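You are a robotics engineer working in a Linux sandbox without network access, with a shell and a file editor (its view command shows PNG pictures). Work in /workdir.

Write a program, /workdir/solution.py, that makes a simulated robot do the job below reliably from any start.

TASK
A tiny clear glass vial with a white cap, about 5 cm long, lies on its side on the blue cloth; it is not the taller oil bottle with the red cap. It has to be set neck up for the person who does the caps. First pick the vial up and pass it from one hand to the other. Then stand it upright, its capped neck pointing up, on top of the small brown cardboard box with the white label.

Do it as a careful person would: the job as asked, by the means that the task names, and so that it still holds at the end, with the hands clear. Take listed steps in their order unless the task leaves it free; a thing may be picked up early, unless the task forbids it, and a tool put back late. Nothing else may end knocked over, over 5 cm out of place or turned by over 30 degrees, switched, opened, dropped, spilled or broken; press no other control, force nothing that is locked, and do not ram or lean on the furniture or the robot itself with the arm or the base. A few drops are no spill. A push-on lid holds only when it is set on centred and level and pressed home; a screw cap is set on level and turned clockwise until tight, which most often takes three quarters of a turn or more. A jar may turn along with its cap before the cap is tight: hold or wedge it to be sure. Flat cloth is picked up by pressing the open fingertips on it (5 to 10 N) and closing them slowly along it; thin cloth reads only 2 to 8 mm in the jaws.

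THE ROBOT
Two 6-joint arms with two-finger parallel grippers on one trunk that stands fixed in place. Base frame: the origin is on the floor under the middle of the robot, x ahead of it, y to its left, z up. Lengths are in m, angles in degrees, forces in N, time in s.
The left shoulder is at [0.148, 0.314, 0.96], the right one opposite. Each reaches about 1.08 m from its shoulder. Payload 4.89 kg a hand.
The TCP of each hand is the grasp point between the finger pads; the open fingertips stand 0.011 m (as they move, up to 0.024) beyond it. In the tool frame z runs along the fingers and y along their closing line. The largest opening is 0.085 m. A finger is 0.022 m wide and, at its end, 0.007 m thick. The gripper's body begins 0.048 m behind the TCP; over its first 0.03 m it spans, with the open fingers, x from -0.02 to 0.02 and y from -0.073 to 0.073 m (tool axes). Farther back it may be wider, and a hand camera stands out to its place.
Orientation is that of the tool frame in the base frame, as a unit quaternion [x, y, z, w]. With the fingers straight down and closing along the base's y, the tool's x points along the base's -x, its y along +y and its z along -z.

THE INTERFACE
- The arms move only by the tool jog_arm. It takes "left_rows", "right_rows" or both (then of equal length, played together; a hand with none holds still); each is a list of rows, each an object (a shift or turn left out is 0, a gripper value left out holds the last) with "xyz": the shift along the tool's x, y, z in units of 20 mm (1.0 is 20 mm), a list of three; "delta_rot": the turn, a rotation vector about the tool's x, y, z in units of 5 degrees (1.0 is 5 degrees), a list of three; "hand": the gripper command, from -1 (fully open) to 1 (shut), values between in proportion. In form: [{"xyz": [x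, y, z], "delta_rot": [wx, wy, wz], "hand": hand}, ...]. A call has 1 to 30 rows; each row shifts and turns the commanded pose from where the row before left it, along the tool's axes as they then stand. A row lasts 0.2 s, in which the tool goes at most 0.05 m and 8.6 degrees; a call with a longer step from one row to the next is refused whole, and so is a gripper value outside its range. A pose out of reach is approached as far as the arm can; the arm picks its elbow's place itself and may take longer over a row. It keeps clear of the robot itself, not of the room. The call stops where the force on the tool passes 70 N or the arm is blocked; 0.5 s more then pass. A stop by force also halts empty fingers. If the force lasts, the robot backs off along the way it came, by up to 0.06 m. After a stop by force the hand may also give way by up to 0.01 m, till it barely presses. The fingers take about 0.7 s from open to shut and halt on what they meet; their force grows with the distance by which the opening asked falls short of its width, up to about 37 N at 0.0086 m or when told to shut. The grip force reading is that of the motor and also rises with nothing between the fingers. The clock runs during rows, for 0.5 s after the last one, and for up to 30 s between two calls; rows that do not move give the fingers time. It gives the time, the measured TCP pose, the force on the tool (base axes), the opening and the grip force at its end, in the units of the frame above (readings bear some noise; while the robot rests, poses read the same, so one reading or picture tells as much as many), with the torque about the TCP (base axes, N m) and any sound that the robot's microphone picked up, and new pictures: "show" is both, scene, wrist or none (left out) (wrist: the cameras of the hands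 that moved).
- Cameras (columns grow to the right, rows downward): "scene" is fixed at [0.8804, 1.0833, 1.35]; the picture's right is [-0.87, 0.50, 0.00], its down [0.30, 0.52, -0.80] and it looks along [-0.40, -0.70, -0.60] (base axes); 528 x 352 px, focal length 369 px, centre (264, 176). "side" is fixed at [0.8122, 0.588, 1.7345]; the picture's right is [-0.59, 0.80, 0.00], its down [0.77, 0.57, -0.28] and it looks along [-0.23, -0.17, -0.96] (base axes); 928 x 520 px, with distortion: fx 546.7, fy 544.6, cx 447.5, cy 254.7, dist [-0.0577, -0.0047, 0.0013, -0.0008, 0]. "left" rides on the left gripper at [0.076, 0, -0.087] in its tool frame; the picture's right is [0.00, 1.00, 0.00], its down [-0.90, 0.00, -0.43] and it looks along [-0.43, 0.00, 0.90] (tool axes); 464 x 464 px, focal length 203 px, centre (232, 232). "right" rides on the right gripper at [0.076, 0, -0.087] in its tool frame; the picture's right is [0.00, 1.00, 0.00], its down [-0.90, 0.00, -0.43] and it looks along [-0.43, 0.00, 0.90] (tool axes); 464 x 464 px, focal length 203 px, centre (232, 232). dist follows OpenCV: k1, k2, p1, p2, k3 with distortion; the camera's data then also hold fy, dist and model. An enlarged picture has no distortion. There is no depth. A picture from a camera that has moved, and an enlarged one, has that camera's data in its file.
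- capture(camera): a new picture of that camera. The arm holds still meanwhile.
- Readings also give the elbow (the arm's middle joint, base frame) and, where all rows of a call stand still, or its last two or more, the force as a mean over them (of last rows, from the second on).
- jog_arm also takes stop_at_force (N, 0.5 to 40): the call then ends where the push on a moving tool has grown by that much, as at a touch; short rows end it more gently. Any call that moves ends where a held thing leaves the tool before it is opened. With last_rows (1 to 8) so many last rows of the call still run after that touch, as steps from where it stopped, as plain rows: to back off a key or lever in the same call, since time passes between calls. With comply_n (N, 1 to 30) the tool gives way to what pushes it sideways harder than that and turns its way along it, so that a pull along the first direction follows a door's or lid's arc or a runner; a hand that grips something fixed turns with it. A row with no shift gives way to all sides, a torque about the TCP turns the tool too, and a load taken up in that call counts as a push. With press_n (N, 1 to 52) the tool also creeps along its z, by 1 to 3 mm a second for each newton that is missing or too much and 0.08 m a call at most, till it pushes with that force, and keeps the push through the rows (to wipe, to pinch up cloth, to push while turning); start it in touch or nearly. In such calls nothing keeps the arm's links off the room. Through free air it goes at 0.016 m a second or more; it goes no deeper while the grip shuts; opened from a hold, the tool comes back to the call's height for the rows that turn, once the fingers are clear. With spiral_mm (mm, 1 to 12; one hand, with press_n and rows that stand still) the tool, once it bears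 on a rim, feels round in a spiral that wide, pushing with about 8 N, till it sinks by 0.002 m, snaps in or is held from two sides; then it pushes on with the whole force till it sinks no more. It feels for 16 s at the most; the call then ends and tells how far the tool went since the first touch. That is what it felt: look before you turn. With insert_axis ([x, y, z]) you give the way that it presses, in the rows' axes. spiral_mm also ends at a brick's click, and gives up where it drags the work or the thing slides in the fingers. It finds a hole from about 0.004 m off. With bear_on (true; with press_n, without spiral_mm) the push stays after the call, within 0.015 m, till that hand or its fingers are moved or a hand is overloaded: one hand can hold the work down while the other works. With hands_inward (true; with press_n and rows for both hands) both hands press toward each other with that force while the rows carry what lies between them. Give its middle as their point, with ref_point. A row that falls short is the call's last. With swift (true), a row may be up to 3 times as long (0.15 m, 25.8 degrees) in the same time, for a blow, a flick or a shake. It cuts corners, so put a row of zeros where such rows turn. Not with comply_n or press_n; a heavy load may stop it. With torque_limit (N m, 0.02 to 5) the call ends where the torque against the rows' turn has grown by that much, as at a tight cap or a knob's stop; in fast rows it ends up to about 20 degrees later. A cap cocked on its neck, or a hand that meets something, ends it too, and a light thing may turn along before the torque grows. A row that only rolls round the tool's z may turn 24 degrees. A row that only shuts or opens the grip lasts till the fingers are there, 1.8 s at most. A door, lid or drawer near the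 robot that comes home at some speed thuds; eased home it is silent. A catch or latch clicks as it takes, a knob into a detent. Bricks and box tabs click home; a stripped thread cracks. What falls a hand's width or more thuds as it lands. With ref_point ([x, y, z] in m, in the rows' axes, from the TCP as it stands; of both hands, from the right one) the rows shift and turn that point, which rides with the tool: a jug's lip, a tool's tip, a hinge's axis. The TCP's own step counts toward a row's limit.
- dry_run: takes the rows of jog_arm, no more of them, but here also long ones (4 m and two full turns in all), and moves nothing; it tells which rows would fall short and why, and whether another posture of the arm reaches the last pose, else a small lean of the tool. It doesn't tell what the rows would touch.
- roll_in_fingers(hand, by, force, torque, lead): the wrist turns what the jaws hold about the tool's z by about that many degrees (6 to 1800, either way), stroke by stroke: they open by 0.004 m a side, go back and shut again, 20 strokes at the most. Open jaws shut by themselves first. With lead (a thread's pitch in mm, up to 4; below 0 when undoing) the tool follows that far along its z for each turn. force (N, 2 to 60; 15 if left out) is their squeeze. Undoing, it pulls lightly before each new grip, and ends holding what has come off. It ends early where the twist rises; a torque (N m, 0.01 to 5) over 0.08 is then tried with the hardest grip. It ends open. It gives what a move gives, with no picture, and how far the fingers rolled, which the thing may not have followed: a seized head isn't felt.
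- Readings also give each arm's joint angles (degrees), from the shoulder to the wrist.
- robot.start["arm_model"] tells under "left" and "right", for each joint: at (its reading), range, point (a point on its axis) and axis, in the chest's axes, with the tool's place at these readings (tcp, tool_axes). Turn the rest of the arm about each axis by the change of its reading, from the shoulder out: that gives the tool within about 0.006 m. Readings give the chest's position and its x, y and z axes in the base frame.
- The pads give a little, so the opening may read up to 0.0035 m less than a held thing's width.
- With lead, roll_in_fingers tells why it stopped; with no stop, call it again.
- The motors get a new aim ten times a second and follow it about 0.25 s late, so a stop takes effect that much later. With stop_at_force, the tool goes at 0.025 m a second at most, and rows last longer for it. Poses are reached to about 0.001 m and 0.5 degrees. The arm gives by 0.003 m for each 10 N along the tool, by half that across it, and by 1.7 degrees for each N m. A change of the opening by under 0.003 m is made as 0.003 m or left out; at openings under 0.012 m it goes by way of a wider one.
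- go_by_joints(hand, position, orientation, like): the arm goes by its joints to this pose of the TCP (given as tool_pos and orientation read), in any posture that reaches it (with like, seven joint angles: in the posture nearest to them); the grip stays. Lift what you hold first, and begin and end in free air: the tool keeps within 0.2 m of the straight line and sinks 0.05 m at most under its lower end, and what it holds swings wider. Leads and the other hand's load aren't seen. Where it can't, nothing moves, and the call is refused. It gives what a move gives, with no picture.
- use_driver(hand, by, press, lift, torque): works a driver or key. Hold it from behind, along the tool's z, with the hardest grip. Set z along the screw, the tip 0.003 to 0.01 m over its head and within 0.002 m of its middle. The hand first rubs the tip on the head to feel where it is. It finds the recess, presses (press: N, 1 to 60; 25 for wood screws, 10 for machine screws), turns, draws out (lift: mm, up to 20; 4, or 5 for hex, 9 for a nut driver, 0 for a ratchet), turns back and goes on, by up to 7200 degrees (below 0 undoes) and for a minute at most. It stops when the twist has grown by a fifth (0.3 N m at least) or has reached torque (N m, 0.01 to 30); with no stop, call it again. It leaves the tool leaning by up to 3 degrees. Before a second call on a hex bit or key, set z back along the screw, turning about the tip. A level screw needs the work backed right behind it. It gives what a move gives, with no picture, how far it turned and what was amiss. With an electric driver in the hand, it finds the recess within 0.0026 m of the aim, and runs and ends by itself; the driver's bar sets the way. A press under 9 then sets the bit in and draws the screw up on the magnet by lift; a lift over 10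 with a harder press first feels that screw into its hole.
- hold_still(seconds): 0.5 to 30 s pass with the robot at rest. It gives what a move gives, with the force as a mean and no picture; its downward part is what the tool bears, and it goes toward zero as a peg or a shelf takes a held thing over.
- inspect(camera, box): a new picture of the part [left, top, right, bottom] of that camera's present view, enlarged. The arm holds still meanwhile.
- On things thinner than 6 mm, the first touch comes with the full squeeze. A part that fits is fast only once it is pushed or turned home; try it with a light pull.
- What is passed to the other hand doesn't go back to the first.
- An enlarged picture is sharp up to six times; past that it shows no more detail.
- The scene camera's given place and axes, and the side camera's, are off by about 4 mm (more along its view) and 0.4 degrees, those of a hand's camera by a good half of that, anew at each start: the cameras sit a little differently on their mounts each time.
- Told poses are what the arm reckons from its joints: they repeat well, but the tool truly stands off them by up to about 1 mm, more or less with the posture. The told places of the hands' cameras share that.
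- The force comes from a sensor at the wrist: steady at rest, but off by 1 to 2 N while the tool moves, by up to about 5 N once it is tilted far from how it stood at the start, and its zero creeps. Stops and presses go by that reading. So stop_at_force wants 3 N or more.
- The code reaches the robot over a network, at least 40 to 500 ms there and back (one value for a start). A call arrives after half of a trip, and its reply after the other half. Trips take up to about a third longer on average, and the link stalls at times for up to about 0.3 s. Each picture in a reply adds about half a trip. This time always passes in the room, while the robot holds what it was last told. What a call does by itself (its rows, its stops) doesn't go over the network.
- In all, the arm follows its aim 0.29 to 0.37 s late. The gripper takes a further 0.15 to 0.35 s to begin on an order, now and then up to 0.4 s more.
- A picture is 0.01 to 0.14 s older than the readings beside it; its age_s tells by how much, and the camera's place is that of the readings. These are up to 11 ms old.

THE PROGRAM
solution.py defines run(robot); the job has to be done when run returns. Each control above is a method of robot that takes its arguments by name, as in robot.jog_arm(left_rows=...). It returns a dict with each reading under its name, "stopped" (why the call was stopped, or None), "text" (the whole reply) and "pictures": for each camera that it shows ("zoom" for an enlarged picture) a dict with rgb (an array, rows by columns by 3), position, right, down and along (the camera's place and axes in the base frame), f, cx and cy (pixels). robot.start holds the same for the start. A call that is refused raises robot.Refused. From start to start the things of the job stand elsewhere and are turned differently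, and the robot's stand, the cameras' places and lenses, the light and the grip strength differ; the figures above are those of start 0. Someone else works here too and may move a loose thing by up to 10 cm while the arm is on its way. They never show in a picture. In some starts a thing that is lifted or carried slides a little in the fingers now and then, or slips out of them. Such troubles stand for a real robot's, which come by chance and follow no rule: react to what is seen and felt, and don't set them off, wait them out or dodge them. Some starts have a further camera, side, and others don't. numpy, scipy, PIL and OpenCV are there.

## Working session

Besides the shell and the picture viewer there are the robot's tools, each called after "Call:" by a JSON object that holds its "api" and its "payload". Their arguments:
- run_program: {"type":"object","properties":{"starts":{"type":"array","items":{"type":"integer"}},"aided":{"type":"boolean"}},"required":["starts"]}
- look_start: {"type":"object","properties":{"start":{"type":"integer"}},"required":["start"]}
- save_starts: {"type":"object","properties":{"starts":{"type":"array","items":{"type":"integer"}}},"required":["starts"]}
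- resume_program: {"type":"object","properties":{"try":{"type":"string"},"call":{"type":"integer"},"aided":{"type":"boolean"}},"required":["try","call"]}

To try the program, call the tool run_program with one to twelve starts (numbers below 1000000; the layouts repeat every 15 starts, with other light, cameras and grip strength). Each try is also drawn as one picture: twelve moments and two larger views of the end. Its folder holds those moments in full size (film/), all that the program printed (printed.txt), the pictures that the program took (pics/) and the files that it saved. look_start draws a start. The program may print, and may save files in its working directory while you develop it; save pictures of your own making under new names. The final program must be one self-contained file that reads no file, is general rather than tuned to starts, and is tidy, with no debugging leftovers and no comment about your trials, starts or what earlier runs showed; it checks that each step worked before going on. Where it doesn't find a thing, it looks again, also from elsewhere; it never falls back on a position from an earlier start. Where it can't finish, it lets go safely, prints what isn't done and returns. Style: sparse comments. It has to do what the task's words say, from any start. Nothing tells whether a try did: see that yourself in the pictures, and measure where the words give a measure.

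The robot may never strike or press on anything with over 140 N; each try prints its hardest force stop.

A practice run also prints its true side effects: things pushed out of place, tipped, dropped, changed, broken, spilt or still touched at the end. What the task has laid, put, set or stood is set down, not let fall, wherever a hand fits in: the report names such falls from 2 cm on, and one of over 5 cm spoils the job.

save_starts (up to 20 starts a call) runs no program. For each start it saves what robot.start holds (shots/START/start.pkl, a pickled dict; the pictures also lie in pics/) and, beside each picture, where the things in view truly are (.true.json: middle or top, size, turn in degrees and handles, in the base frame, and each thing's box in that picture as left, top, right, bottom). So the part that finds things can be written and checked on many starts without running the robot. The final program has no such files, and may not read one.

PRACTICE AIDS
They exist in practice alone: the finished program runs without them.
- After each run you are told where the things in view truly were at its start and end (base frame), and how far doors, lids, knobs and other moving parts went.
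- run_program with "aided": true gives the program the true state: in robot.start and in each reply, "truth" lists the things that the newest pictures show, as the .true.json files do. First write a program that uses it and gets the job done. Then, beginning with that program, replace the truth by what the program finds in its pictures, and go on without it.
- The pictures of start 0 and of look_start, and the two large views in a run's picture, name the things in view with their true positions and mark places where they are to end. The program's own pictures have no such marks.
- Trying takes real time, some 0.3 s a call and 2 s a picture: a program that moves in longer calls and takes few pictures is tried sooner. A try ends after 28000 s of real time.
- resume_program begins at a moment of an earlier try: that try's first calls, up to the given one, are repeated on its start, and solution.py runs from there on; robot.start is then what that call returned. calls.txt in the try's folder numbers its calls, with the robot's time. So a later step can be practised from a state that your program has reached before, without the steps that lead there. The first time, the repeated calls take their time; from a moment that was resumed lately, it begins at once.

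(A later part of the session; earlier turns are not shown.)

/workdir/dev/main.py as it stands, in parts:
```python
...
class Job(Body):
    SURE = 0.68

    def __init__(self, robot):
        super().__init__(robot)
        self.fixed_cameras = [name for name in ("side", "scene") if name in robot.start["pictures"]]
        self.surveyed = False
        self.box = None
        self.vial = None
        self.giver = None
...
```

```bash
cd /workdir; sed -n 680,1100p dev/main.py; cat dev/harness.py; cat dev/mk.sh dev/rep.sh
```

```text
        place = self.box.at
        if not self.glance_at_box(OTHER[self.holder]):
            self.find_box(self.holder)
            return False
        return apart(place, self.box.at) < 0.015

    def spot_vial_at(self, camera, point, wide=None):
        fits = see_vials(self.zoom(camera, point, 0.13, wide), *self.region(point, 0.055), self.box, 4, 0.015)
        return fits[0] if fits and fits[0].score > self.SURE else None

    def find_vial(self, hand, near):
        for camera in self.lookouts(hand, near):
            wide = self.scan(hand) if camera == hand else self.look(camera)
            for guess in see_vials(wide, *self.region(), self.box, 6, 0.045):
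                vial = self.spot_vial_at(camera, guess.at, wide)
                if vial:
                    return vial
        raise Setback("the vial is not to be seen")

    def grasps(self, vial):
        """Ways to take the vial: by its foot to pass it on, or leaning over its cap to stand it up."""
        if vial.axis[2] > 0.5 and self.passed:
            at, lean = vial.at + (TIP + 0.002) * vial.axis, swing(Z, vial.axis)
            return [(at, lean @ turn(Z, yaw) @ DOWN, abs(yaw) / 200) for yaw in range(-90, 91, 15)]
        if vial.axis[2] > 0.5:
            ways = [unit(heading(np.radians(yaw)) - 0.7 * Z) for yaw in range(-120, 121, 20)]
            return [(vial.at - 0.008 * Z - 0.012 * way, frame(way, Z), -way[0]) for way in ways]
        options = []
        leans = (-55, -45, -35, -25, 0, 20) if self.passed else (-10, 0, 10, 20, 30)
        grips = (0.004, -0.004, -0.012) if self.passed else (-0.014, -0.008, -0.002)
        for lean, along, side in product(leans, grips, (1, -1)):
            sin, cos = np.sin(np.radians(lean)), np.cos(np.radians(lean))
            pointing = sin * vial.axis - cos * Z
            back = (TIP * cos + (PAD - 0.002) * abs(sin) - RADIUS) / cos
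            dislike = abs(lean + 45) / 50 + (lean >= 0) if self.passed else abs(lean) / 50 + 2 * (side < 0)
            options.append((vial.at + along * vial.axis - back * pointing, frame(pointing, side * vial.axis),
                            dislike + 30 * abs(along - grips[0])))
        return options

    def best_grasp(self, hand, view):
        """The grasp with the most room for the arm, and with fingers that come down on bare cloth."""
        at, axes, dislike = (np.array(part) for part in zip(*self.grasps(self.vial)))
        outer = AJAR / 2 + 0.009
        tips = at[:, None] + list(product((-PAD, 0, PAD), (-outer, outer), [TIP])) @ np.swapaxes(axes, 1, 2)
        on_box = over_box(self.box, tips, 0.002) & (tips[..., 2] < BENCH + BOX_HEIGHT - 0.012)
        dislike += 6 * on_box.any(1) - 3 * view.shows(view.cloth, tips).mean(1)
        dislike += 100 * self.crowding(hand, at + 0.06 * Z, axes, fingers=False, other=False)
        at, axes, crowding = self.choose(hand, zip(at, axes, dislike), fingers=False, other=False)
        if crowding > 2.2 * self.MARGIN or self.arms[hand].solve(at, axes)[2] > 0.015:
            raise Setback(f"the {hand} hand cannot get at the vial")
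        return at, axes

    def pick_up(self, hand):
        self.grip(hand, AJAR)
        view = self.look(hand)
        for _ in range(4):
            at, axes = self.best_grasp(hand, view)
            self.make_room(hand, at, axes)
            self.travel(hand, at + 0.06 * Z, axes)
            view = self.scan(hand)
            before, seen = self.vial, self.spot_vial_at(hand, self.vial.at, view)
            if not seen:
                raise Setback("the vial is no longer where it was")
            self.vial = seen
            if np.linalg.norm(seen.at - before.at) < 0.005 and degrees_between(seen.axis, before.axis) < 3:
                break
        else:
            raise Setback("the vial does not lie still")
        at = at + seen.at - before.at
        self.move(hand, at + 0.05 * Z, axes)
        touched = self.feel(hand, at + 0.006 * Z, speed=0.025)
        if not touched:
            touched = self.feel(hand, at - (0.004 * Z if seen.axis[2] < 0.5 else 0))
        if touched:
            if self.pose(hand)[0][2] > at[2] + 0.005:
                raise Setback("the hand met something beside the vial")
            self.rise(hand, 0.002)
        self.grip(hand, 0)
        if not self.grips_vial(hand):
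            raise Setback("the fingers missed the vial")
        at, axes = self.pose(hand)
        self.held = Found((seen.at - at) @ axes * (X + Z), unit(seen.axis @ axes * (X + Z)), seen.score)
        self.holder, self.released = hand, False
        self.rise(hand, 0.04)

    def measure_hold(self):
        """See how the vial now sits in the fingers; true if that is as it was thought to be."""
        at, axes = self.pose(self.holder)
        own, other = (self.zoom(hand, at + axes @ self.held.at, 0.11) for hand in (self.holder, OTHER[self.holder]))
        before, seen = self.held, see_held_vial(own, other, at, axes, self.held)
        if seen.score < 0.66:
            return False
        self.held = seen
        return np.linalg.norm(seen.at - before.at) < 0.003 and degrees_between(seen.axis, before.axis) < 4

    def offering(self, spot, toward):
        """The holder's pose that shows the cap, slanting up, toward the other hand; and the cap's way."""
        slant = np.pi / 4 - np.arcsin(self.held.axis[2]) / 2
        way = np.cos(slant) * toward + np.sin(slant) * Z
        axes = frame(way, -Z) @ frame(self.held.axis, Z).T
        return spot - axes @ self.held.at, axes, way

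    def free_from(self):
        """From where along its axis, toward the cap, the vial is clear of the holder's pads."""
        corners = np.array([[x, 0, z] for x in (-PAD, PAD) for z in (-0.01, TIP)])
        return ((corners - self.held.at) @ self.held.axis).max() + 0.004

    def taking(self, at, axes, short):
        """The pose of the other hand, end-on over the cap and crosswise to a holder at this pose."""
        tips = max(0.002, self.free_from())
        way = axes @ self.held.axis
        camera_side = -axes[:, 1] * np.sign(axes[0, 1])
        return at + axes @ self.held.at + (tips + TIP + short) * way, frame(-way, camera_side)

    def meeting_pose(self):
        """Where to offer the vial: low over bare cloth, near the box, with room for both arms."""
        giver, taker = self.holder, OTHER[self.holder]
        spots = level_grid((self.bench.edge + 0.08, -0.2), (self.bench.edge + 0.27, 0.45), 0.04, BENCH)
        options, takes = [], []
        for spot, height, yaw in product(spots.reshape(-1, 3), (0.055, 0.08, 0.11, 0.15), (-20, 0, 20)):
            at, axes, _ = self.offering(spot + height * Z, turn(Z, yaw) @ OUTWARD[taker])
            detour = apart(spot, self.pose(giver)[0]) + apart(spot, self.box.at)
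            bare = min(self.bench.bare_cloth_around(spot), 0.1)
            options.append((at, axes, detour + 5 * height - 10 * bare + abs(yaw) / 200))
            takes.append(self.taking(at, axes, 0.02))
        squeeze = self.crowding(taker, *(np.array(part) for part in zip(*takes)), other=False)
        options = [(at, axes, dislike + 100 * s) for (at, axes, dislike), s in zip(options, squeeze)]
        return self.choose(giver, options, other=False)[:2]

    def hand_over(self):
        giver, taker = self.holder, OTHER[self.holder]
        self.glance_at_box(taker)
        offer = self.meeting_pose()
        self.make_room(giver, *offer)
        self.travel(giver, *offer)
        self.grip(taker, AJAR)
        self.travel(taker, *self.taking(*offer, 0.1))
        for short in (0.06, 0.045, 0.045, 0.045, 0.045):
            self.move(taker, *self.taking(*self.pose(giver), short))
            settled = self.measure_hold()
            if settled:
                break
        if not settled or self.free_from() > TOP - 0.012:
            self.move(taker, *self.taking(*self.pose(giver), 0.13))
            self.lay_down()
            raise Setback("the vial did not sit well in the fingers")
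        self.move(taker, *self.taking(*self.pose(giver), 0.035))
        goal = self.taking(*self.pose(giver), 0)[0]
        self.feel(taker, goal, speed=0.025)
        if np.linalg.norm(self.pose(taker)[0] - goal) > 0.008:
            raise Setback("the other hand did not get round the cap")
        self.grip(taker, 0)
        if not self.grips_vial(taker):
            raise Setback("the other hand missed the vial")
        (old_at, old_axes), (at, axes) = self.pose(giver), self.pose(taker)
        self.held = Found((old_at + old_axes @ self.held.at - at) @ axes * (X + Z),
                          unit(old_axes @ self.held.axis @ axes * (X + Z)), self.held.score)
        self.holder = taker
        self.grip(giver, AJAR)
        self.passed = True
        self.move(giver, old_at + 0.02 * axes[:, 2] - 0.06 * old_axes[:, 2], speed=0.05)

    def standing(self, gap, yaw=0):
        """The holder's pose with the vial upright, its foot a gap above the middle of the box."""
        axes = self.pose(self.holder)[1]
        axes = turn(Z, yaw) @ swing(axes @ self.held.axis, Z) @ axes
        return self.box.at + (gap - FOOT) * Z - axes @ self.held.at, axes

    def watch(self, hand, point):
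        """Put the free hand where its camera sees a point along the closing line of the other."""
        closing = self.pose(OTHER[hand])[1][:, 1]
        options = []
        for yaw, away, up in product(range(-75, 76, 15), (0.15, 0.2, 0.25, 0.3), (0.02, 0.07, 0.12)):
            out = turn(Z, yaw) @ OUTWARD[hand]
            options.append((point + away * out + up * Z, frame(unit(-out - Z), Z),
                            2 * away + 3 * up - abs(out @ closing) + abs(yaw) / 300))
        self.travel(hand, *self.choose(hand, options)[:2])

    def set_down(self):
        """Stand the held vial on the box; it stays in the hand if the box turns out to have moved."""
        hand, watcher = self.holder, OTHER[self.holder]
        self.glance_at_box(watcher)
        poses = [self.standing(0.022, yaw) for yaw in range(0, 360, 15)]
        options = [(at, axes, axes[0, 0] / 2 - axes[0, 2] - abs(axes[1, 1])) for at, axes in poses]
        at, axes, _ = self.choose(hand, options, fingers=False, other=False)
        self.make_room(hand, at, axes)
        self.travel(hand, at, axes)
        self.watch(watcher, self.box.at + 0.04 * Z)
        for _ in range(5):
            if not self.box_stayed():
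                return
            settled = self.measure_hold()
            self.move(hand, *self.standing(0.01 if settled else 0.02), speed=0.04)
            if settled:
                break
        else:
            raise Setback("the vial cannot be made out in the fingers")
        level = self.standing(0)[0]
        for _ in range(3):
            if not self.feel(hand, level - 0.008 * Z, speed=0.008):
                raise Setback("the vial did not meet the box")
            if self.pose(hand)[0][2] < level[2] + 0.006:
                break
        if not self.box_stayed():
            raise Setback("the box has moved")
        at, axes = self.pose(hand)
        self.vial = Found(at + axes @ self.held.at, Z, 0)
        self.holder, self.released = None, True
        self.grip(hand, AJAR)
        self.rise(hand, 0.07)

    def stands_on_box(self, vial):
        return bool(vial and degrees_between(vial.axis, Z) < 8 and vial.at[2] > self.box.at[2] + 0.01
                    and over_box(self.box, vial.at, -RADIUS))

    def attempt(self):
        """Carry the job on from where it stands; true once the vial is seen standing on the box."""
        if not self.surveyed:
            self.survey()
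        if not self.box:
            self.find_box("right")
        if not self.giver:
            self.vial = self.find_vial("left", np.array([self.bench.edge + 0.25, 0.6, BENCH]))
            self.giver = "left" if self.vial.at[1] > self.box.at[1] else "right"
            self.pick_up(self.giver)
        if not self.holder:
            hand = OTHER[self.giver] if self.passed else self.giver
            self.grip(hand, WIDE)
            self.vial = self.find_vial(hand, self.pose(hand)[0])
            self.glance_at_box(hand)
            if self.released and self.stands_on_box(self.vial):
                return True
            self.pick_up(hand)
        if not self.passed:
            self.hand_over()
        if self.held.axis[2] > -0.3:
            self.lay_down()
            return False
        hand = self.holder
        self.set_down()
        if self.holder:
            return False
        done = any(self.stands_on_box(self.spot_vial_at(camera, self.vial.at)) for camera in (OTHER[hand], hand))
        self.rise(hand, 0.08)
        return done

    def regroup(self):
        """After a setback: empty hands open and draw back, and a held vial is lifted a little."""
        for hand in sorted(OTHER, key=lambda hand: hand == self.holder):
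            at, axes = self.pose(hand)
            try:
                if hand != self.holder:
                    self.grip(hand, max(AJAR, self.state[hand + "_grip_width"]))
                    if np.linalg.norm(at - self.pose(OTHER[hand])[0]) < 0.1:
                        self.move(hand, at - 0.06 * axes[:, 2])
                height = self.pose(hand)[0][2] - BENCH
                if height < 0.13:
                    self.rise(hand, min(0.06, 0.14 - height))
            except Setback as setback:
                print(f"While drawing back: {setback}.")

    def lay_down(self):
        """Put the held vial down on bare cloth, its cap up or toward the arm, where it is easy to take."""
        hand = self.holder
        self.glance_at_box(hand)
        here, axes = self.pose(hand)
        way = axes @ self.held.axis
        axes = swing(way, Z if self.held.axis[2] < -0.9 else unit(way * (X + Y))) @ axes
        spots = level_grid((self.bench.edge + 0.08, -0.2), (0.85, 0.6), 0.04, BENCH + 0.06)
        options = []
        for spot, yaw in product(spots.reshape(-1, 3), range(0, 360, 45)):
            turned = turn(Z, yaw) @ axes
            homeward = turned @ self.held.axis @ unit(self.arms[hand].base - spot)
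            bare = min(self.bench.bare_cloth_around(spot), 0.1)
            options.append((spot - turned @ self.held.at, turned, apart(spot, here) - 10 * bare - 0.3 * homeward))
        at, axes, _ = self.choose(hand, options, other=False)
        self.make_room(hand, at, axes)
        self.travel(hand, at, axes)
        if not self.feel(hand, at - 0.065 * Z, speed=0.012):
            raise Setback("the vial did not meet the cloth")
        self.holder = None
        self.grip(hand, AJAR)
        self.rise(hand, 0.08)


def run(robot):
    job = Job(robot)
    for _ in range(10):
        try:
            if job.attempt():
                print("Done: the vial was passed from hand to hand and stands cap up on the box.")
                return
        except (Setback, robot.Refused) as setback:
            print(f"Setback: {setback}.")
            job.regroup()
    try:
        if job.holder:
            job.lay_down()
    except (Setback, robot.Refused) as setback:
        print(f"While letting go: {setback}.")
    print("Not done: " + ("" if job.passed else "passing the vial to the other hand, and ")
          + "standing the vial on the box.")


# ======== test harness (development only) ========
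import builtins, pickle, time, traceback
def _log(*a):
    with open('log.txt', 'a') as f: builtins.print(*a, file=f)
def _r(v, n=4): return np.round(np.asarray(v, float), n).tolist()
_T = {}
_shots = []
def _truth(r):
    for t in r.get('truth') or []:
        o = _T.get(t['name'])
        if o and 'bracket' not in t['name'] and 'vial' not in t['name'] and 'centre' in t and apart(o['centre'], t['centre']) > 0.008: _log('### MOVED', t['name'], o['centre'], t['centre'])
        _T[t['name']] = t
def _tv():
    v = _T.get('small glass vial')
    if not v: return None
    c = np.array(v['centre']); cap = _T.get('white vial cap')
    a = np.array(cap['centre']) - c if cap else None
    return c, (unit(a) if a is not None and abs(np.linalg.norm(a) - 0.022) < 0.003 else np.zeros(3)), v['tilt']
class _Wrap:
    def __init__(s, robot):
        s.r = robot; s.start = robot.start; s.Refused = robot.Refused; _truth(robot.start)
        s.rng = np.random.default_rng(int(abs(robot.start['left_tool_pos'][0]) * 1e4) + SEED)
        s.drops = [DROPS[s.rng.integers(len(DROPS))]] if DROPS else []
        s.armed = False
    def jog_arm(s, **k):
        h = 'left' if 'left_rows' in k else 'right'; rows = k[h + '_rows']
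        if s.armed and len(rows) > 1:
            s.armed = False; n = int(s.rng.integers(1, len(rows) + 1))
            s.r.jog_arm(**{h + '_rows': rows[:n]})
            r = s.r.jog_arm(**{h + '_rows': [{'hand': 0.2}]})
            r = s.r.hold_still(seconds=1); r = s.r.jog_arm(**{h + '_rows': [{'hand': 1}]}); _truth(r)
            _log('### DROP', h, r[h + '_tool_pos'], _tv()); return r
        r = s.r.jog_arm(**k); _truth(r)
        _log('    jog', h, len(rows), 't', r['time'], r[h + '_tool_pos'], 'w', r[h + '_grip_width'], 'F', r[h + '_wrist_force'], 'el', r[h + '_elbow'][:2], r['stopped'] and 'STOP ' + r['stopped'][:90], [l for l in r['text'].split('\n') if 'sound' in l or 'heard' in l] or '')
        return r
    def hold_still(s, **k):
        r = s.r.hold_still(**k); _truth(r); return r
    def capture(s, **k):
        r = s.r.capture(**k); _truth(r); return r
    def inspect(s, **k):
        r = s.r.inspect(**k); _truth(r); return r
    def __getattr__(s, n): return getattr(s.r, n)
def _f(x): return x and '%s %s %.2f' % (_r(x.at), _r(x.axis, 2), x.score)
def _hook(name, after):
    f = globals()[name]
    def g(*a, **k):
        t = time.process_time(); out = f(*a, **k); after(out, time.process_time() - t, *a); return out
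    globals()[name] = g
def _pic(v): return dict(v.picture, position=v.eye, rgb=cv2.imencode('.png', v.picture['rgb'])[1])
def _vials(out, t, view, low, high, box, *a):
    tv = _tv(); _shots.append(dict(kind='vial', pics=[_pic(view)], low=low, high=high, box=box and tuple(box), out=[tuple(o) for o in out], truth=tv))
    _log('  see_vials #%d %.1fs' % (len(_shots) - 1, t), 'zoom' if high[1] - low[1] < 0.5 else 'wide', _f(out[0]) if out else None, [round(float(o.score), 2) for o in out[1:]], 'ERR', tv and out and _r((out[0].at - tv[0]) * 1000, 1))
def _box(out, t, view, *a):
    b = _T.get('sealed box of earth screws'); _shots.append(dict(kind='box', pics=[_pic(view)], args=a, out=out and tuple(out), truth=b))
    _log('  see_box #%d %.1fs' % (len(_shots) - 1, t), _f(out), 'ERR', b and out and _r((out.at - b['centre'] - 0.025 * Z) * 1000, 1))
def _held(out, t, own, other, at, axes, exp):
    views = own, other
    tv = _tv(); _shots.append(dict(kind='held', pics=[_pic(v) for v in views], at=at, axes=axes, exp=tuple(exp), out=tuple(out), truth=tv))
    _log('  see_held #%d %.1fs' % (len(_shots) - 1, t), _f(out), 'ERR', tv and (_r((at + axes @ out.at - tv[0]) * 1000, 1), 'tilt %.1f true %s' % (degrees_between(axes @ out.axis, Z), tv[2])))
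_hook('see_vials', _vials); _hook('see_box', _box); _hook('see_held_vial', _held)
_hook('mount_error', lambda out, t, *a: _log('  mount', out is not None and _r(out * 1000, 1)))
_stage = []
def _method(name):
    f = getattr(Job, name)
    def g(self, *a, **k):
        if name == 'travel':
            if self.holder == a[0] and _stage and _stage[-1] in self.robot.drops:
                self.robot.drops.remove(_stage[-1]); self.robot.armed = True
            return f(self, *a, **k)
        tv = _tv(); _log(name, a[0] if a and isinstance(a[0], str) else '', 'edge', self.bench.edge and round(self.bench.edge, 3), 'vial', tv and (_r(tv[0]), _r(tv[1], 2)))
        _stage.append(name)
        try: return f(self, *a, **k)
        except Setback as e:
            if name == 'attempt': _log('SETBACK', e)
            raise
        finally:
            _stage.pop(); _T['job'] = self
    setattr(Job, name, g)
for _n in 'attempt survey find_vial pick_up hand_over set_down regroup lay_down travel'.split(): _method(_n)
_run = run
def run(robot):
    try: _run(_Wrap(robot))
    except Exception:
        _log(traceback.format_exc()); print('CRASH')
    finally:
        b = _T.get('sealed box of earth screws'); tv = _tv(); j = _T.get('job')
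        _log('END', tv and (_r((tv[0] - b['centre']) * 1000, 0), tv[2]))
        pickle.dump(dict(shots=_shots, heights=j.bench.heights, edge=j.bench.edge, box=j.box and tuple(j.box)), open('shots.pkl', 'wb'))
#!/bin/bash
# usage: mk.sh "['hand_over','set_down']" seed
cd /workdir; cat dev/main.py dev/harness.py > solution.py; echo "DROPS = ${1:-[]}; SEED = ${2:-0}" >> solution.py; python3 -c "import solution"
#!/bin/bash
# usage: rep.sh 006
for d in /workdir/runs/$1_*; do echo "== $(basename $d) $(grep -c see_vials $d/log.txt) vial looks, $(grep -c see_held $d/log.txt) held looks; $(grep END $d/log.txt)"; grep -E "SETBACK|MOVED|DROP|Trace|Error|blocked|heard|sound|mount False" $d/log.txt | cut -c1-200; done
```

```bash
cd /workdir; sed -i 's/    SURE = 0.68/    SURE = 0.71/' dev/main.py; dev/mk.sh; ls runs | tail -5
```

```text
011_start45
011_start46
012_start44
012_start46
013_start44
```

Call:
{"api": "run_program", "payload": {"starts": [47,48,49,50,51,52], "aided": true}}

```text
start 47: the program ran to its end; ended at 82 s after 56 calls; force stops 0; side effects: none; picture: runs/014_start47/film.png
truly, at the start (base frame, m): small glass vial middle [0.771, 0.726, 0.768], turned 95.0 degrees; sealed box of earth screws middle [0.55, 0.181, 0.785], turned -70.0 degrees; phone middle [0.649, 0.564, 0.764], turned -90.0 degrees
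truly, at the end (base frame, m): small glass vial middle [0.55, 0.183, 0.836], turned 155.0 degrees; sealed box of earth screws middle [0.55, 0.181, 0.785], turned -70.0 degrees; white vial cap middle [0.55, 0.183, 0.858], turned 155.0 degrees; phone middle [0.649, 0.564, 0.764], turned -90.0 degrees; steel bracket middle [0.845, 0.446, 0.816], turned -44.0 degrees; steel bracket middle [0.862, 0.264, 0.77], turned -45.0 degrees; glasses case lid middle [0.632, 0.65, 0.783], turned to -0.0 degrees (shut 0.0, open 115.0); steel bracket middle [0.875, 0.409, 0.808], turned -74.0 degrees; glasses case middle [0.632, 0.65, 0.767], turned -91.0 degrees; steel bracket middle [0.863, 0.473, 0.813], turned -31.0 degrees; steel bracket middle [0.887, 0.3, 0.77], turned 136.0 degrees; steel bracket middle [0.877, 0.447, 0.787], turned -41.0 degrees; steel bracket middle [0.889, 0.436, 0.819], turned -34.0 degrees; steel bracket middle [0.892, 0.423, 0.794], turned -36.0 degrees; steel bracket middle [0.9, 0.391, 0.795], turned -28.0 degrees; steel bracket middle [0.916, 0.432, 0.806], turned -25.0 degrees
truly, parts that move: glasses case lid turns from 0 (shut) to 115 (open) degrees: -0 at the start, -0 to -0 on the way, -0 at the end; door key turns from -35 (shut) to 35 (open) degrees: -0 at the start, -0 to -0 on the way, -0 at the end; padlock key turns from -35 (shut) to 35 (open) degrees: 0 at the start, 0 to 0 on the way, 0 at the end; locker key turns from -35 (shut) to 35 (open) degrees: -0 at the start, -0 to -0 on the way, -0 at the end; red key fob turns from -35 (shut) to 35 (open) degrees: 0 at the start, 0 to 0 on the way, 0 at the end; phone volume key slides from 0 (shut) to 1 (open) mm: -0 at the start, -0 to -0 on the way, -0 at the end
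Done: the vial was passed from hand to hand and stands cap up on the box.

start 48: the program ran to its end; ended at 80 s after 59 calls; force stops 0; side effects: none; picture: runs/014_start48/film.png
truly, at the start (base frame, m): small glass vial middle [0.721, 0.726, 0.768], turned 95.0 degrees; sealed box of earth screws middle [0.627, 0.057, 0.785], turned 0.0 degrees; steel bracket middle [0.85, -0.121, 0.781], turned -157.0 degrees; steel bracket middle [0.857, -0.147, 0.802], turned -140.0 degrees; steel bracket middle [0.832, -0.162, 0.774], turned -50.0 degrees; steel bracket middle [0.812, 0.264, 0.77], turned -45.0 degrees; steel bracket middle [0.869, -0.161, 0.78], turned -176.0 degrees; steel bracket middle [0.893, -0.137, 0.77], turned -107.0 degrees; steel bracket middle [0.884, -0.18, 0.793], turned -23.0 degrees; phone middle [0.599, 0.564, 0.764], turned -89.0 degrees; glasses case lid middle [0.581, 0.65, 0.783], turned to -0.0 degrees (shut 0.0, open 115.0); steel bracket middle [0.836, 0.3, 0.77], turned 136.0 degrees; steel bracket middle [0.861, -0.242, 0.778], turned 32.0 degrees; glasses case middle [0.581, 0.65, 0.767], turned -90.0 degrees
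truly, at the end (base frame, m): small glass vial middle [0.627, 0.06, 0.836], turned 152.0 degrees; sealed box of earth screws middle [0.627, 0.057, 0.785], turned 0.0 degrees; white vial cap middle [0.627, 0.06, 0.858], turned 152.0 degrees; steel bracket middle [0.812, 0.264, 0.77], turned -45.0 degrees; steel bracket middle [0.836, 0.3, 0.77], turned 136.0 degrees; steel bracket middle [0.825, 0.409, 0.808], turned -74.0 degrees; steel bracket middle [0.795, 0.446, 0.816], turned -44.0 degrees; steel bracket middle [0.85, 0.391, 0.795], turned -28.0 degrees; steel bracket middle [0.842, 0.423, 0.794], turned -36.0 degrees; steel bracket middle [0.839, 0.436, 0.819], turned -34.0 degrees; steel bracket middle [0.827, 0.447, 0.787], turned -41.0 degrees; steel bracket middle [0.813, 0.473, 0.813], turned -31.0 degrees; steel bracket middle [0.866, 0.432, 0.806], turned -25.0 degrees; steel bracket middle [0.853, 0.466, 0.788], turned -50.0 degrees; steel bracket middle [0.976, 0.31, 0.788], turned -33.0 degrees; steel bracket middle [0.85, -0.121, 0.781], turned -157.0 degrees
truly, parts that move: glasses case lid turns from 0 (shut) to 115 (open) degrees: -0 at the start, -0 to -0 on the way, -0 at the end; door key turns from -35 (shut) to 35 (open) degrees: -0 at the start, -0 to -0 on the way, -0 at the end; padlock key turns from -35 (shut) to 35 (open) degrees: 0 at the start, 0 to 0 on the way, 0 at the end; locker key turns from -35 (shut) to 35 (open) degrees: -0 at the start, -0 to -0 on the way, -0 at the end; red key fob turns from -35 (shut) to 35 (open) degrees: 0 at the start, 0 to 0 on the way, 0 at the end
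Done: the vial was passed from hand to hand and stands cap up on the box.

start 49: the program ran to its end; ended at 70 s after 57 calls; force stops 0; side effects: none; picture: runs/014_start49/film.png
truly, at the start (base frame, m): small glass vial middle [0.721, 0.726, 0.768], turned 95.0 degrees; sealed box of earth screws middle [0.501, 0.235, 0.785], turned 91.0 degrees; phone middle [0.599, 0.564, 0.764], turned -90.0 degrees; steel bracket middle [0.85, -0.122, 0.781], turned -157.0 degrees; glasses case lid middle [0.582, 0.65, 0.783], turned to -0.0 degrees (shut 0.0, open 115.0); steel bracket middle [0.857, -0.148, 0.802], turned -140.0 degrees; steel bracket middle [0.832, -0.162, 0.774], turned -50.0 degrees; steel bracket middle [0.812, 0.264, 0.77], turned -45.0 degrees; glasses case middle [0.582, 0.65, 0.767], turned -91.0 degrees
truly, at the end (base frame, m): small glass vial middle [0.501, 0.234, 0.836], turned 158.0 degrees; sealed box of earth screws middle [0.501, 0.235, 0.785], turned 91.0 degrees; white vial cap middle [0.501, 0.234, 0.858], turned 158.0 degrees; phone middle [0.599, 0.564, 0.764], turned -90.0 degrees; glasses case lid middle [0.582, 0.65, 0.783], turned to -0.0 degrees (shut 0.0, open 115.0); glasses case middle [0.582, 0.65, 0.767], turned -91.0 degrees; steel bracket middle [0.795, 0.446, 0.816], turned -44.0 degrees; steel bracket middle [0.813, 0.473, 0.813], turned -31.0 degrees; steel bracket middle [0.825, 0.409, 0.808], turned -74.0 degrees; steel bracket middle [0.827, 0.447, 0.787], turned -41.0 degrees; steel bracket middle [0.839, 0.436, 0.819], turned -34.0 degrees; steel bracket middle [0.812, 0.264, 0.77], turned -45.0 degrees; steel bracket middle [0.842, 0.423, 0.794], turned -36.0 degrees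; steel bracket middle [0.837, 0.3, 0.77], turned 136.0 degrees; steel bracket middle [0.85, 0.391, 0.795], turned -28.0 degrees; steel bracket middle [0.853, 0.466, 0.788], turned -50.0 degrees
truly, parts that move: glasses case lid turns from 0 (shut) to 115 (open) degrees: -0 at the start, -0 to -0 on the way, -0 at the end; door key turns from -35 (shut) to 35 (open) degrees: -0 at the start, -0 to -0 on the way, -0 at the end; padlock key turns from -35 (shut) to 35 (open) degrees: 0 at the start, 0 to 0 on the way, 0 at the end; locker key turns from -35 (shut) to 35 (open) degrees: -0 at the start, -0 to -0 on the way, -0 at the end; red key fob turns from -35 (shut) to 35 (open) degrees: 0 at the start, 0 to 0 on the way, 0 at the end; phone volume key slides from 0 (shut) to 1 (open) mm: -0 at the start, -0 to -0 on the way, -0 at the end
Done: the vial was passed from hand to hand and stands cap up on the box.

start 50: the program ran to its end; ended at 74 s after 59 calls; force stops 0; side effects: none; picture: runs/014_start50/film.png
truly, at the start (base frame, m): small glass vial middle [0.671, 0.726, 0.768], turned 95.0 degrees; sealed box of earth screws middle [0.511, 0.227, 0.785], turned -79.0 degrees; glasses case lid middle [0.531, 0.65, 0.783], turned to -0.0 degrees (shut 0.0, open 115.0); phone middle [0.549, 0.564, 0.764], turned -89.0 degrees; glasses case middle [0.531, 0.65, 0.767], turned -90.0 degrees; cotton swab middle [0.589, 0.718, 0.762], turned 170.0 degrees; padlock key middle [0.575, 0.738, 0.761], turned to 0.0 degrees (shut -35.0, open 35.0); folded tissue middle [0.516, 0.762, 0.766], its own corners [[0.476, 0.789, 0.76], [0.475, 0.787, 0.761], [0.475, 0.785, 0.761], [0.479, 0.79, 0.762]], 27% lying open; white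 vial cap middle [0.649, 0.724, 0.768], turned 95.0 degrees; key bunch middle [0.572, 0.762, 0.763], turned -90.0 degrees; door key middle [0.602, 0.752, 0.761], turned to -0.0 degrees (shut -35.0, open 35.0); red key fob middle [0.541, 0.797, 0.764], turned to 0.0 degrees (shut -35.0, open 35.0); steel bracket middle [0.745, 0.446, 0.816], turned -44.0 degrees; locker key middle [0.578, 0.79, 0.761], turned to -0.0 degrees (shut -35.0, open 35.0); steel bracket middle [0.763, 0.473, 0.813], turned -31.0 degrees; plaster box middle [0.63, 0.805, 0.77], turned -111.0 degrees
truly, at the end (base frame, m): small glass vial middle [0.51, 0.229, 0.836], turned 158.0 degrees; sealed box of earth screws middle [0.511, 0.227, 0.785], turned -80.0 degrees; white vial cap middle [0.51, 0.229, 0.858], turned 158.0 degrees; phone middle [0.549, 0.564, 0.764], turned -89.0 degrees; steel bracket middle [0.745, 0.446, 0.816], turned -44.0 degrees; steel bracket middle [0.775, 0.409, 0.808], turned -74.0 degrees; steel bracket middle [0.763, 0.473, 0.813], turned -31.0 degrees; glasses case lid middle [0.531, 0.65, 0.783], turned to -0.0 degrees (shut 0.0, open 115.0); steel bracket middle [0.777, 0.447, 0.787], turned -41.0 degrees; glasses case middle [0.531, 0.65, 0.767], turned -90.0 degrees; steel bracket middle [0.789, 0.436, 0.819], turned -34.0 degrees; steel bracket middle [0.762, 0.264, 0.77], turned -45.0 degrees; steel bracket middle [0.792, 0.423, 0.794], turned -36.0 degrees; steel bracket middle [0.8, 0.391, 0.795], turned -28.0 degrees; steel bracket middle [0.786, 0.3, 0.77], turned 136.0 degrees; steel bracket middle [0.803, 0.466, 0.788], turned -50.0 degrees
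truly, parts that move: glasses case lid turns from 0 (shut) to 115 (open) degrees: -0 at the start, -0 to -0 on the way, -0 at the end; padlock key turns from -35 (shut) to 35 (open) degrees: 0 at the start, 0 to 0 on the way, 0 at the end; door key turns from -35 (shut) to 35 (open) degrees: -0 at the start, -0 to -0 on the way, -0 at the end; red key fob turns from -35 (shut) to 35 (open) degrees: 0 at the start, 0 to 0 on the way, 0 at the end; locker key turns from -35 (shut) to 35 (open) degrees: -0 at the start, -0 to -0 on the way, -0 at the end; phone power key slides from 0 (shut) to 1 (open) mm: -0 at the start, -0 to -0 on the way, -0 at the end; phone volume key slides from 0 (shut) to 1 (open) mm: -0 at the start, -0 to -0 on the way, -0 at the end
Done: the vial was passed from hand to hand and stands cap up on the box.

start 51: the program ran to its end; ended at 69 s after 56 calls; force stops 0; side effects: none; picture: runs/014_start51/film.png
truly, at the start (base frame, m): small glass vial middle [0.771, 0.726, 0.768], turned 95.0 degrees; sealed box of earth screws middle [0.541, 0.087, 0.785], turned 78.0 degrees; phone middle [0.649, 0.564, 0.764], turned -90.0 degrees; glasses case lid middle [0.632, 0.65, 0.783], turned to -0.0 degrees (shut 0.0, open 115.0); glasses case middle [0.632, 0.65, 0.767], turned -91.0 degrees
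truly, at the end (base frame, m): small glass vial middle [0.542, 0.089, 0.836], turned 158.0 degrees; sealed box of earth screws middle [0.541, 0.087, 0.785], turned 78.0 degrees; white vial cap middle [0.542, 0.089, 0.858], turned 158.0 degrees; steel bracket middle [0.862, 0.264, 0.77], turned -45.0 degrees; steel bracket middle [0.887, 0.3, 0.77], turned 136.0 degrees; phone middle [0.649, 0.564, 0.764], turned -90.0 degrees; steel bracket middle [0.845, 0.446, 0.816], turned -44.0 degrees; steel bracket middle [0.875, 0.409, 0.808], turned -74.0 degrees; steel bracket middle [0.9, 0.391, 0.795], turned -28.0 degrees; steel bracket middle [0.863, 0.473, 0.813], turned -31.0 degrees; steel bracket middle [0.892, 0.423, 0.794], turned -36.0 degrees; steel bracket middle [0.889, 0.436, 0.819], turned -34.0 degrees; steel bracket middle [0.877, 0.447, 0.787], turned -41.0 degrees; steel bracket middle [0.916, 0.432, 0.806], turned -25.0 degrees; glasses case lid middle [0.632, 0.65, 0.783], turned to -0.0 degrees (shut 0.0, open 115.0); steel bracket middle [0.903, 0.466, 0.788], turned -50.0 degrees
truly, parts that move: glasses case lid turns from 0 (shut) to 115 (open) degrees: -0 at the start, -0 to -0 on the way, -0 at the end; door key turns from -35 (shut) to 35 (open) degrees: -0 at the start, -0 to -0 on the way, -0 at the end; padlock key turns from -35 (shut) to 35 (open) degrees: 0 at the start, 0 to 0 on the way, 0 at the end; locker key turns from -35 (shut) to 35 (open) degrees: -0 at the start, -0 to -0 on the way, -0 at the end; red key fob turns from -35 (shut) to 35 (open) degrees: 0 at the start, 0 to 0 on the way, 0 at the end
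Done: the vial was passed from hand to hand and stands cap up on the box.

start 52: the program ran to its end; ended at 79 s after 57 calls; force stops 0; side effects: none; picture: runs/014_start52/film.png
truly, at the start (base frame, m): small glass vial middle [0.671, 0.726, 0.768], turned 95.0 degrees; sealed box of earth screws middle [0.463, 0.227, 0.785], turned -55.0 degrees; phone middle [0.549, 0.564, 0.764], turned -89.0 degrees; glasses case lid middle [0.531, 0.65, 0.783], turned to -0.0 degrees (shut 0.0, open 115.0); glasses case middle [0.531, 0.65, 0.767], turned -90.0 degrees; steel bracket middle [0.762, 0.264, 0.77], turned -45.0 degrees; steel bracket middle [0.8, -0.121, 0.781], turned -157.0 degrees; steel bracket middle [0.786, 0.3, 0.77], turned 136.0 degrees; steel bracket middle [0.807, -0.147, 0.802], turned -140.0 degrees; steel bracket middle [0.782, -0.162, 0.774], turned -50.0 degrees; folded tissue middle [0.516, 0.762, 0.766], its own corners [[0.476, 0.789, 0.76], [0.475, 0.787, 0.761], [0.475, 0.785, 0.761], [0.479, 0.79, 0.762]], 27% lying open; steel bracket middle [0.819, -0.161, 0.78], turned -176.0 degrees; cotton swab middle [0.589, 0.718, 0.762], turned 170.0 degrees; padlock key middle [0.575, 0.738, 0.761], turned to 0.0 degrees (shut -35.0, open 35.0); steel bracket middle [0.843, -0.137, 0.77], turned -107.0 degrees; steel bracket middle [0.834, -0.18, 0.793], turned -23.0 degrees
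truly, at the end (base frame, m): small glass vial middle [0.463, 0.227, 0.836], turned 156.0 degrees; sealed box of earth screws middle [0.463, 0.227, 0.785], turned -55.0 degrees; white vial cap middle [0.463, 0.227, 0.858], turned 156.0 degrees; phone middle [0.549, 0.564, 0.764], turned -89.0 degrees; glasses case lid middle [0.531, 0.65, 0.783], turned to -0.0 degrees (shut 0.0, open 115.0); steel bracket middle [0.745, 0.446, 0.816], turned -44.0 degrees; glasses case middle [0.531, 0.65, 0.767], turned -90.0 degrees; steel bracket middle [0.775, 0.409, 0.808], turned -74.0 degrees; steel bracket middle [0.763, 0.473, 0.813], turned -31.0 degrees; steel bracket middle [0.777, 0.447, 0.787], turned -41.0 degrees; steel bracket middle [0.789, 0.436, 0.819], turned -34.0 degrees; steel bracket middle [0.762, 0.264, 0.77], turned -45.0 degrees; steel bracket middle [0.792, 0.423, 0.794], turned -36.0 degrees; steel bracket middle [0.786, 0.3, 0.77], turned 136.0 degrees; steel bracket middle [0.8, 0.391, 0.795], turned -28.0 degrees; steel bracket middle [0.803, 0.466, 0.788], turned -50.0 degrees
truly, parts that move: glasses case lid turns from 0 (shut) to 115 (open) degrees: -0 at the start, -0 to -0 on the way, -0 at the end; padlock key turns from -35 (shut) to 35 (open) degrees: 0 at the start, 0 to 0 on the way, 0 at the end; door key turns from -35 (shut) to 35 (open) degrees: -0 at the start, -0 to -0 on the way, -0 at the end; locker key turns from -35 (shut) to 35 (open) degrees: -0 at the start, -0 to -0 on the way, -0 at the end; red key fob turns from -35 (shut) to 35 (open) degrees: 0 at the start, 0 to 0 on the way, 0 at the end; phone power key slides from 0 (shut) to 1 (open) mm: -0 at the start, -0 to -0 on the way, -0 at the end
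Done: the vial was passed from hand to hand and stands cap up on the box.
```

```bash
cd /workdir; dev/rep.sh 014; for d in runs/014_*; do echo == $d; grep -E "see_vials|see_held|see_box|mount" $d/log.txt | cut -c1-170; done
```

```text
== 014_start47 4 vial looks, 2 held looks; END ([0.0, 2.0, 51.0], 0)
== 014_start48 4 vial looks, 2 held looks; END ([0.0, 3.0, 51.0], 0)
== 014_start49 4 vial looks, 2 held looks; END ([0.0, -1.0, 51.0], 0)
== 014_start50 4 vial looks, 2 held looks; END ([-1.0, 2.0, 51.0], 0)
== 014_start51 4 vial looks, 2 held looks; END ([1.0, 2.0, 51.0], 0)
== 014_start52 4 vial looks, 2 held looks; END ([0.0, 0.0, 51.0], 0)
== runs/014_start47
  mount [-2.1, -1.2, -2.5]
  mount [-0.6, -1.0, 1.9]
  see_box #0 0.2s [0.5489, 0.1776, 0.8157] [-0.33, 0.94, 0.0] 0.83 ERR [-1.1, -3.4, 5.7]
  see_vials #1 0.6s wide [0.7722, 0.7277, 0.7646] [-0.98, -0.2, 0.0] 0.59 [0.44, 0.38, 0.35, 0.32, 0.25] ERR [1.2, 1.7, -3.4]
  see_vials #2 0.2s zoom [0.7717, 0.7236, 0.7682] [-1.0, -0.09, 0.0] 0.95 [0.46, 0.4, 0.31] ERR [0.7, -2.4, 0.2]
  see_vials #3 0.2s zoom [0.7714, 0.7248, 0.7664] [-1.0, -0.09, 0.0] 0.94 [0.59, 0.43, 0.36] ERR [0.4, -1.2, -1.6]
  see_box #4 0.2s [0.5487, 0.177, 0.8165] [-0.34, 0.94, 0.0] 0.82 ERR [-1.3, -4.0, 6.5]
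  see_held #5 0.7s [0.0094, 0.0003, 0.0182] [1.0, 0.0, -0.01] 0.82 ERR ([0.3, -1.6, -0.3], 'tilt 44.9 true 45')
  see_box #6 0.2s [0.5511, 0.1815, 0.8096] [-0.34, 0.94, 0.0] 0.74 ERR [1.1, 0.5, -0.4]
  see_box #7 0.2s [0.5506, 0.1815, 0.8102] [-0.34, 0.94, 0.0] 0.80 ERR [0.6, 0.5, 0.2]
  see_held #8 0.7s [0.0005, 0.0003, 0.0305] [0.06, 0.0, -1.0] 0.78 ERR ([-0.5, -0.2, 0.9], 'tilt 3.1 true 1')
  see_box #9 0.2s [0.5503, 0.1815, 0.8097] [-0.35, 0.94, 0.0] 0.74 ERR [0.3, 0.5, -0.3]
  see_vials #10 0.4s zoom [0.5502, 0.1812, 0.8351] [0.01, 0.02, 1.0] 0.90 [0.59, 0.37, 0.36] ERR [0.2, -1.8, -0.9]
== runs/014_start48
  mount [-2.3, -2.1, -0.7]
  mount [1.9, -2.1, -2.3]
  see_box #0 0.3s [0.6257, 0.0565, 0.812] [1.0, -0.0, 0.0] 0.91 ERR [-1.3, -0.5, 2.0]
  see_vials #1 0.6s wide [0.7209, 0.729, 0.763] [-0.98, -0.18, 0.0] 0.64 [0.51, 0.46, 0.39, 0.37, 0.26] ERR [-0.1, 3.0, -5.0]
  see_vials #2 0.2s zoom [0.7196, 0.725, 0.7686] [-1.0, -0.09, 0.0] 0.97 [0.53, 0.44, 0.35] ERR [-1.4, -1.0, 0.6]
  see_vials #3 0.2s zoom [0.7201, 0.7252, 0.7677] [-1.0, -0.09, 0.0] 0.94 [0.44, 0.41, 0.4] ERR [-0.9, -0.8, -0.3]
  see_box #4 0.3s [0.6254, 0.0562, 0.8126] [-1.0, 0.0, 0.0] 0.90 ERR [-1.6, -0.8, 2.6]
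  see_held #5 0.7s [0.0143, 0.0001, 0.0178] [1.0, 0.01, -0.01] 0.89 ERR ([-0.8, -1.4, -0.4], 'tilt 44.8 true 45')
  see_box #6 0.1s None ERR None
  see_box #7 0.5s [0.5109, 1.0872, 0.81] [0.92, 0.38, 0.0] 0.43 ERR [-116.1, 1030.2, -0.0]
  see_box #8 0.4s [0.9818, 0.3313, 0.8111] [-0.86, 0.52, 0.0] 0.50 ERR [354.8, 274.3, 1.1]
  see_box #9 0.3s [0.634, 0.0566, 0.8106] [1.0, -0.02, 0.0] 0.92 ERR [7.0, -0.4, 0.6]
  see_box #10 0.2s [0.627, 0.0598, 0.8135] [1.0, -0.01, 0.0] 0.78 ERR [-0.0, 2.8, 3.5]
  see_held #11 0.8s [0.0004, -0.0001, 0.0269] [0.02, 0.0, -1.0] 0.79 ERR ([-0.3, -0.3, -0.2], 'tilt 0.9 true 0')
  see_box #12 0.2s [0.6272, 0.0584, 0.8123] [1.0, -0.01, 0.0] 0.72 ERR [0.2, 1.4, 2.3]
  see_vials #13 0.3s zoom [0.6271, 0.0594, 0.8353] [-0.0, -0.0, 1.0] 0.88 [0.62, 0.59, 0.52] ERR [0.1, -0.6, -0.7]
== runs/014_start49
  mount [-1.1, -2.8, 2.9]
  mount [2.2, -1.5, -1.5]
  see_box #0 0.3s [0.5012, 0.232, 0.8098] [-0.02, 1.0, 0.0] 0.57 ERR [0.2, -3.0, -0.2]
  see_box #1 0.3s [0.5005, 0.2346, 0.8093] [-0.02, 1.0, 0.0] 0.89 ERR [-0.5, -0.4, -0.7]
  see_vials #2 0.6s wide [0.7195, 0.7266, 0.7646] [-0.99, -0.12, 0.0] 0.76 [0.53, 0.46, 0.41, 0.39, 0.29] ERR [-1.5, 0.6, -3.4]
  see_vials #3 0.2s zoom [0.719, 0.7255, 0.7673] [-1.0, -0.09, 0.0] 0.98 [0.49, 0.42, 0.32] ERR [-2.0, -0.5, -0.7]
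  see_vials #4 0.2s zoom [0.7188, 0.7258, 0.7671] [-1.0, -0.09, 0.0] 0.96 [0.57, 0.47, 0.42] ERR [-2.2, -0.2, -0.9]
  see_box #5 0.2s [0.5013, 0.2326, 0.8093] [-0.01, 1.0, 0.0] 0.58 ERR [0.3, -2.4, -0.7]
  see_held #6 0.7s [0.0075, 0.0, 0.0181] [1.0, 0.01, 0.01] 0.85 ERR ([-0.3, -1.3, -0.1], 'tilt 45.4 true 45')
  see_box #7 0.3s [0.5011, 0.2345, 0.81] [-0.03, 1.0, 0.0] 0.61 ERR [0.1, -0.5, 0.0]
  see_box #8 0.3s [0.5009, 0.2338, 0.8096] [-0.01, 1.0, 0.0] 0.85 ERR [-0.1, -1.2, -0.4]
  see_held #9 0.7s [-0.0007, -0.0003, 0.0309] [0.01, -0.0, -1.0] 0.76 ERR ([-0.1, -0.3, 1.1], 'tilt 0.4 true 1')
  see_box #10 0.3s [0.5008, 0.2342, 0.8099] [-0.01, 1.0, 0.0] 0.75 ERR [-0.2, -0.8, -0.1]
  see_vials #11 0.4s zoom [0.5013, 0.2328, 0.8359] [-0.0, 0.01, 1.0] 0.89 [0.52, 0.51, 0.22] ERR [0.3, -1.2, -0.1]
== runs/014_start50
  mount [1.4, -2.6, -3.3]
  mount [-1.1, 0.3, 4.4]
  see_box #0 0.2s [0.5113, 0.2233, 0.81] [-0.18, 0.98, 0.0] 0.66 ERR [0.3, -3.7, 0.0]
  see_box #1 0.3s [0.5112, 0.2293, 0.8123] [-0.18, 0.98, 0.0] 0.88 ERR [0.2, 2.3, 2.3]
  see_vials #2 0.7s wide [0.6712, 0.7295, 0.7636] [-0.99, -0.17, 0.0] 0.58 [0.55, 0.52, 0.46, 0.33, 0.3] ERR [0.2, 3.5, -4.4]
  see_vials #3 0.2s zoom [0.6706, 0.7256, 0.7684] [-1.0, -0.09, 0.0] 0.97 [0.52, 0.49, 0.44] ERR [-0.4, -0.4, 0.4]
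  see_vials #4 0.2s zoom [0.6704, 0.7263, 0.7679] [-1.0, -0.09, 0.0] 0.96 [0.49, 0.4, 0.32] ERR [-0.6, 0.3, -0.1]
  see_box #5 0.2s [0.5111, 0.2236, 0.8095] [-0.18, 0.98, 0.0] 0.64 ERR [0.1, -3.4, -0.5]
  see_held #6 0.7s [0.0013, 0.0003, 0.0182] [1.0, 0.01, -0.0] 0.82 ERR ([-0.1, -0.9, -1.2], 'tilt 45.0 true 45')
  see_box #7 0.1s [0.509, 0.2415, 0.81] [-0.18, 0.98, 0.0] 0.35 ERR [-2.0, 14.5, 0.0]
  see_box #8 0.1s None ERR None
  see_box #9 0.3s [0.509, 0.2309, 0.8112] [-0.17, 0.98, 0.0] 0.53 ERR [-2.0, 3.9, 1.2]
  see_box #10 0.2s [0.5101, 0.2283, 0.8105] [-0.18, 0.98, 0.0] 0.88 ERR [-0.9, 1.3, 0.5]
  see_held #11 0.8s [0.0003, -0.0003, 0.0367] [-0.01, -0.01, -1.0] 0.82 ERR ([-0.0, -0.3, -0.1], 'tilt 0.5 true 0')
  see_box #12 0.2s [0.5108, 0.2281, 0.8103] [-0.19, 0.98, 0.0] 0.77 ERR [-0.2, 1.1, 0.3]
  see_vials #13 0.3s zoom [0.5097, 0.2287, 0.8361] [-0.01, -0.0, 1.0] 0.94 [0.56, 0.47, 0.4] ERR [-0.3, -0.3, 0.1]
== runs/014_start51
  mount [-0.2, 3.4, -2.9]
  mount [4.2, -0.6, 0.9]
  see_box #0 0.2s [0.5406, 0.087, 0.8103] [0.21, 0.98, 0.0] 0.89 ERR [-0.4, -0.0, 0.3]
  see_vials #1 0.6s wide [0.7729, 0.7297, 0.757] [-0.99, -0.17, 0.0] 0.69 [0.51, 0.47, 0.4, 0.38, 0.38] ERR [1.9, 3.7, -11.0]
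  see_vials #2 0.2s zoom [0.7705, 0.7243, 0.7687] [-1.0, -0.09, 0.0] 0.97 [0.47, 0.42, 0.41] ERR [-0.5, -1.7, 0.7]
  see_vials #3 0.2s zoom [0.7707, 0.7253, 0.7685] [-1.0, -0.09, 0.0] 0.95 [0.55, 0.45, 0.4] ERR [-0.3, -0.7, 0.5]
  see_box #4 0.2s [0.5405, 0.0868, 0.8108] [0.22, 0.98, 0.0] 0.89 ERR [-0.5, -0.2, 0.8]
  see_held #5 0.7s [0.0081, -0.0002, 0.0181] [1.0, -0.02, 0.0] 0.85 ERR ([0.1, -1.0, -0.0], 'tilt 45.3 true 45')
  see_box #6 0.2s [0.5429, 0.0824, 0.8083] [0.21, 0.98, 0.0] 0.65 ERR [1.9, -4.6, -1.7]
  see_box #7 0.2s [0.5428, 0.0879, 0.8121] [0.21, 0.98, 0.0] 0.82 ERR [1.8, 0.9, 2.1]
  see_held #8 0.8s [0.0006, -0.0001, 0.0318] [0.06, 0.0, -1.0] 0.79 ERR ([0.4, 0.3, -0.9], 'tilt 2.8 true 1')
  see_box #9 0.2s [0.5428, 0.0872, 0.8104] [0.2, 0.98, 0.0] 0.71 ERR [1.8, 0.2, 0.4]
  see_vials #10 0.4s zoom [0.543, 0.0873, 0.836] [0.0, 0.0, 1.0] 0.95 [0.47, 0.45, 0.44] ERR [1.0, -1.7, 0.0]
== runs/014_start52
  mount [0.6, 1.0, 0.9]
  mount [1.5, 2.1, 0.7]
  see_box #0 0.2s [0.4636, 0.2265, 0.81] [-0.56, 0.83, 0.0] 0.55 ERR [0.6, -0.5, 0.0]
  see_box #1 0.3s [0.4629, 0.2287, 0.8099] [-0.57, 0.82, 0.0] 0.91 ERR [-0.1, 1.7, -0.1]
  see_vials #2 0.7s wide [0.6716, 0.7247, 0.7646] [-1.0, 0.02, 0.0] 0.55 [0.54, 0.53, 0.48, 0.39, 0.39] ERR [0.6, -1.3, -3.4]
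  see_vials #3 0.2s zoom [0.6707, 0.726, 0.7683] [-1.0, -0.09, 0.0] 0.97 [0.5, 0.46, 0.45] ERR [-0.3, -0.0, 0.3]
  see_vials #4 0.2s zoom [0.6709, 0.7262, 0.7668] [-1.0, -0.09, 0.0] 0.94 [0.48, 0.44, 0.42] ERR [-0.1, 0.2, -1.2]
  see_box #5 0.2s [0.4639, 0.2263, 0.8097] [-0.58, 0.82, 0.0] 0.55 ERR [0.9, -0.7, -0.3]
  see_held #6 0.7s [0.0149, -0.0005, 0.0176] [0.98, -0.02, -0.18] 0.87 ERR ([-0.6, -1.7, -0.3], 'tilt 39.6 true 40')
  see_box #7 0.1s [0.463, 0.2279, 0.81] [-0.56, 0.83, 0.0] 0.50 ERR [0.0, 0.9, 0.0]
  see_box #8 0.2s [0.4624, 0.2267, 0.8099] [-0.56, 0.83, 0.0] 0.83 ERR [-0.6, -0.3, -0.1]
  see_held #9 0.8s [0.0011, 0.0008, 0.0294] [-0.01, -0.0, -1.0] 0.79 ERR ([-0.9, 0.4, -0.7], 'tilt 0.1 true 1')
  see_box #10 0.2s [0.4621, 0.2273, 0.8102] [-0.57, 0.82, 0.0] 0.78 ERR [-0.9, 0.3, 0.2]
  see_vials #11 0.3s zoom [0.462, 0.2253, 0.8352] [-0.0, 0.02, 1.0] 0.90 [0.53, 0.5, 0.41] ERR [-1.0, -1.7, -0.8]
```

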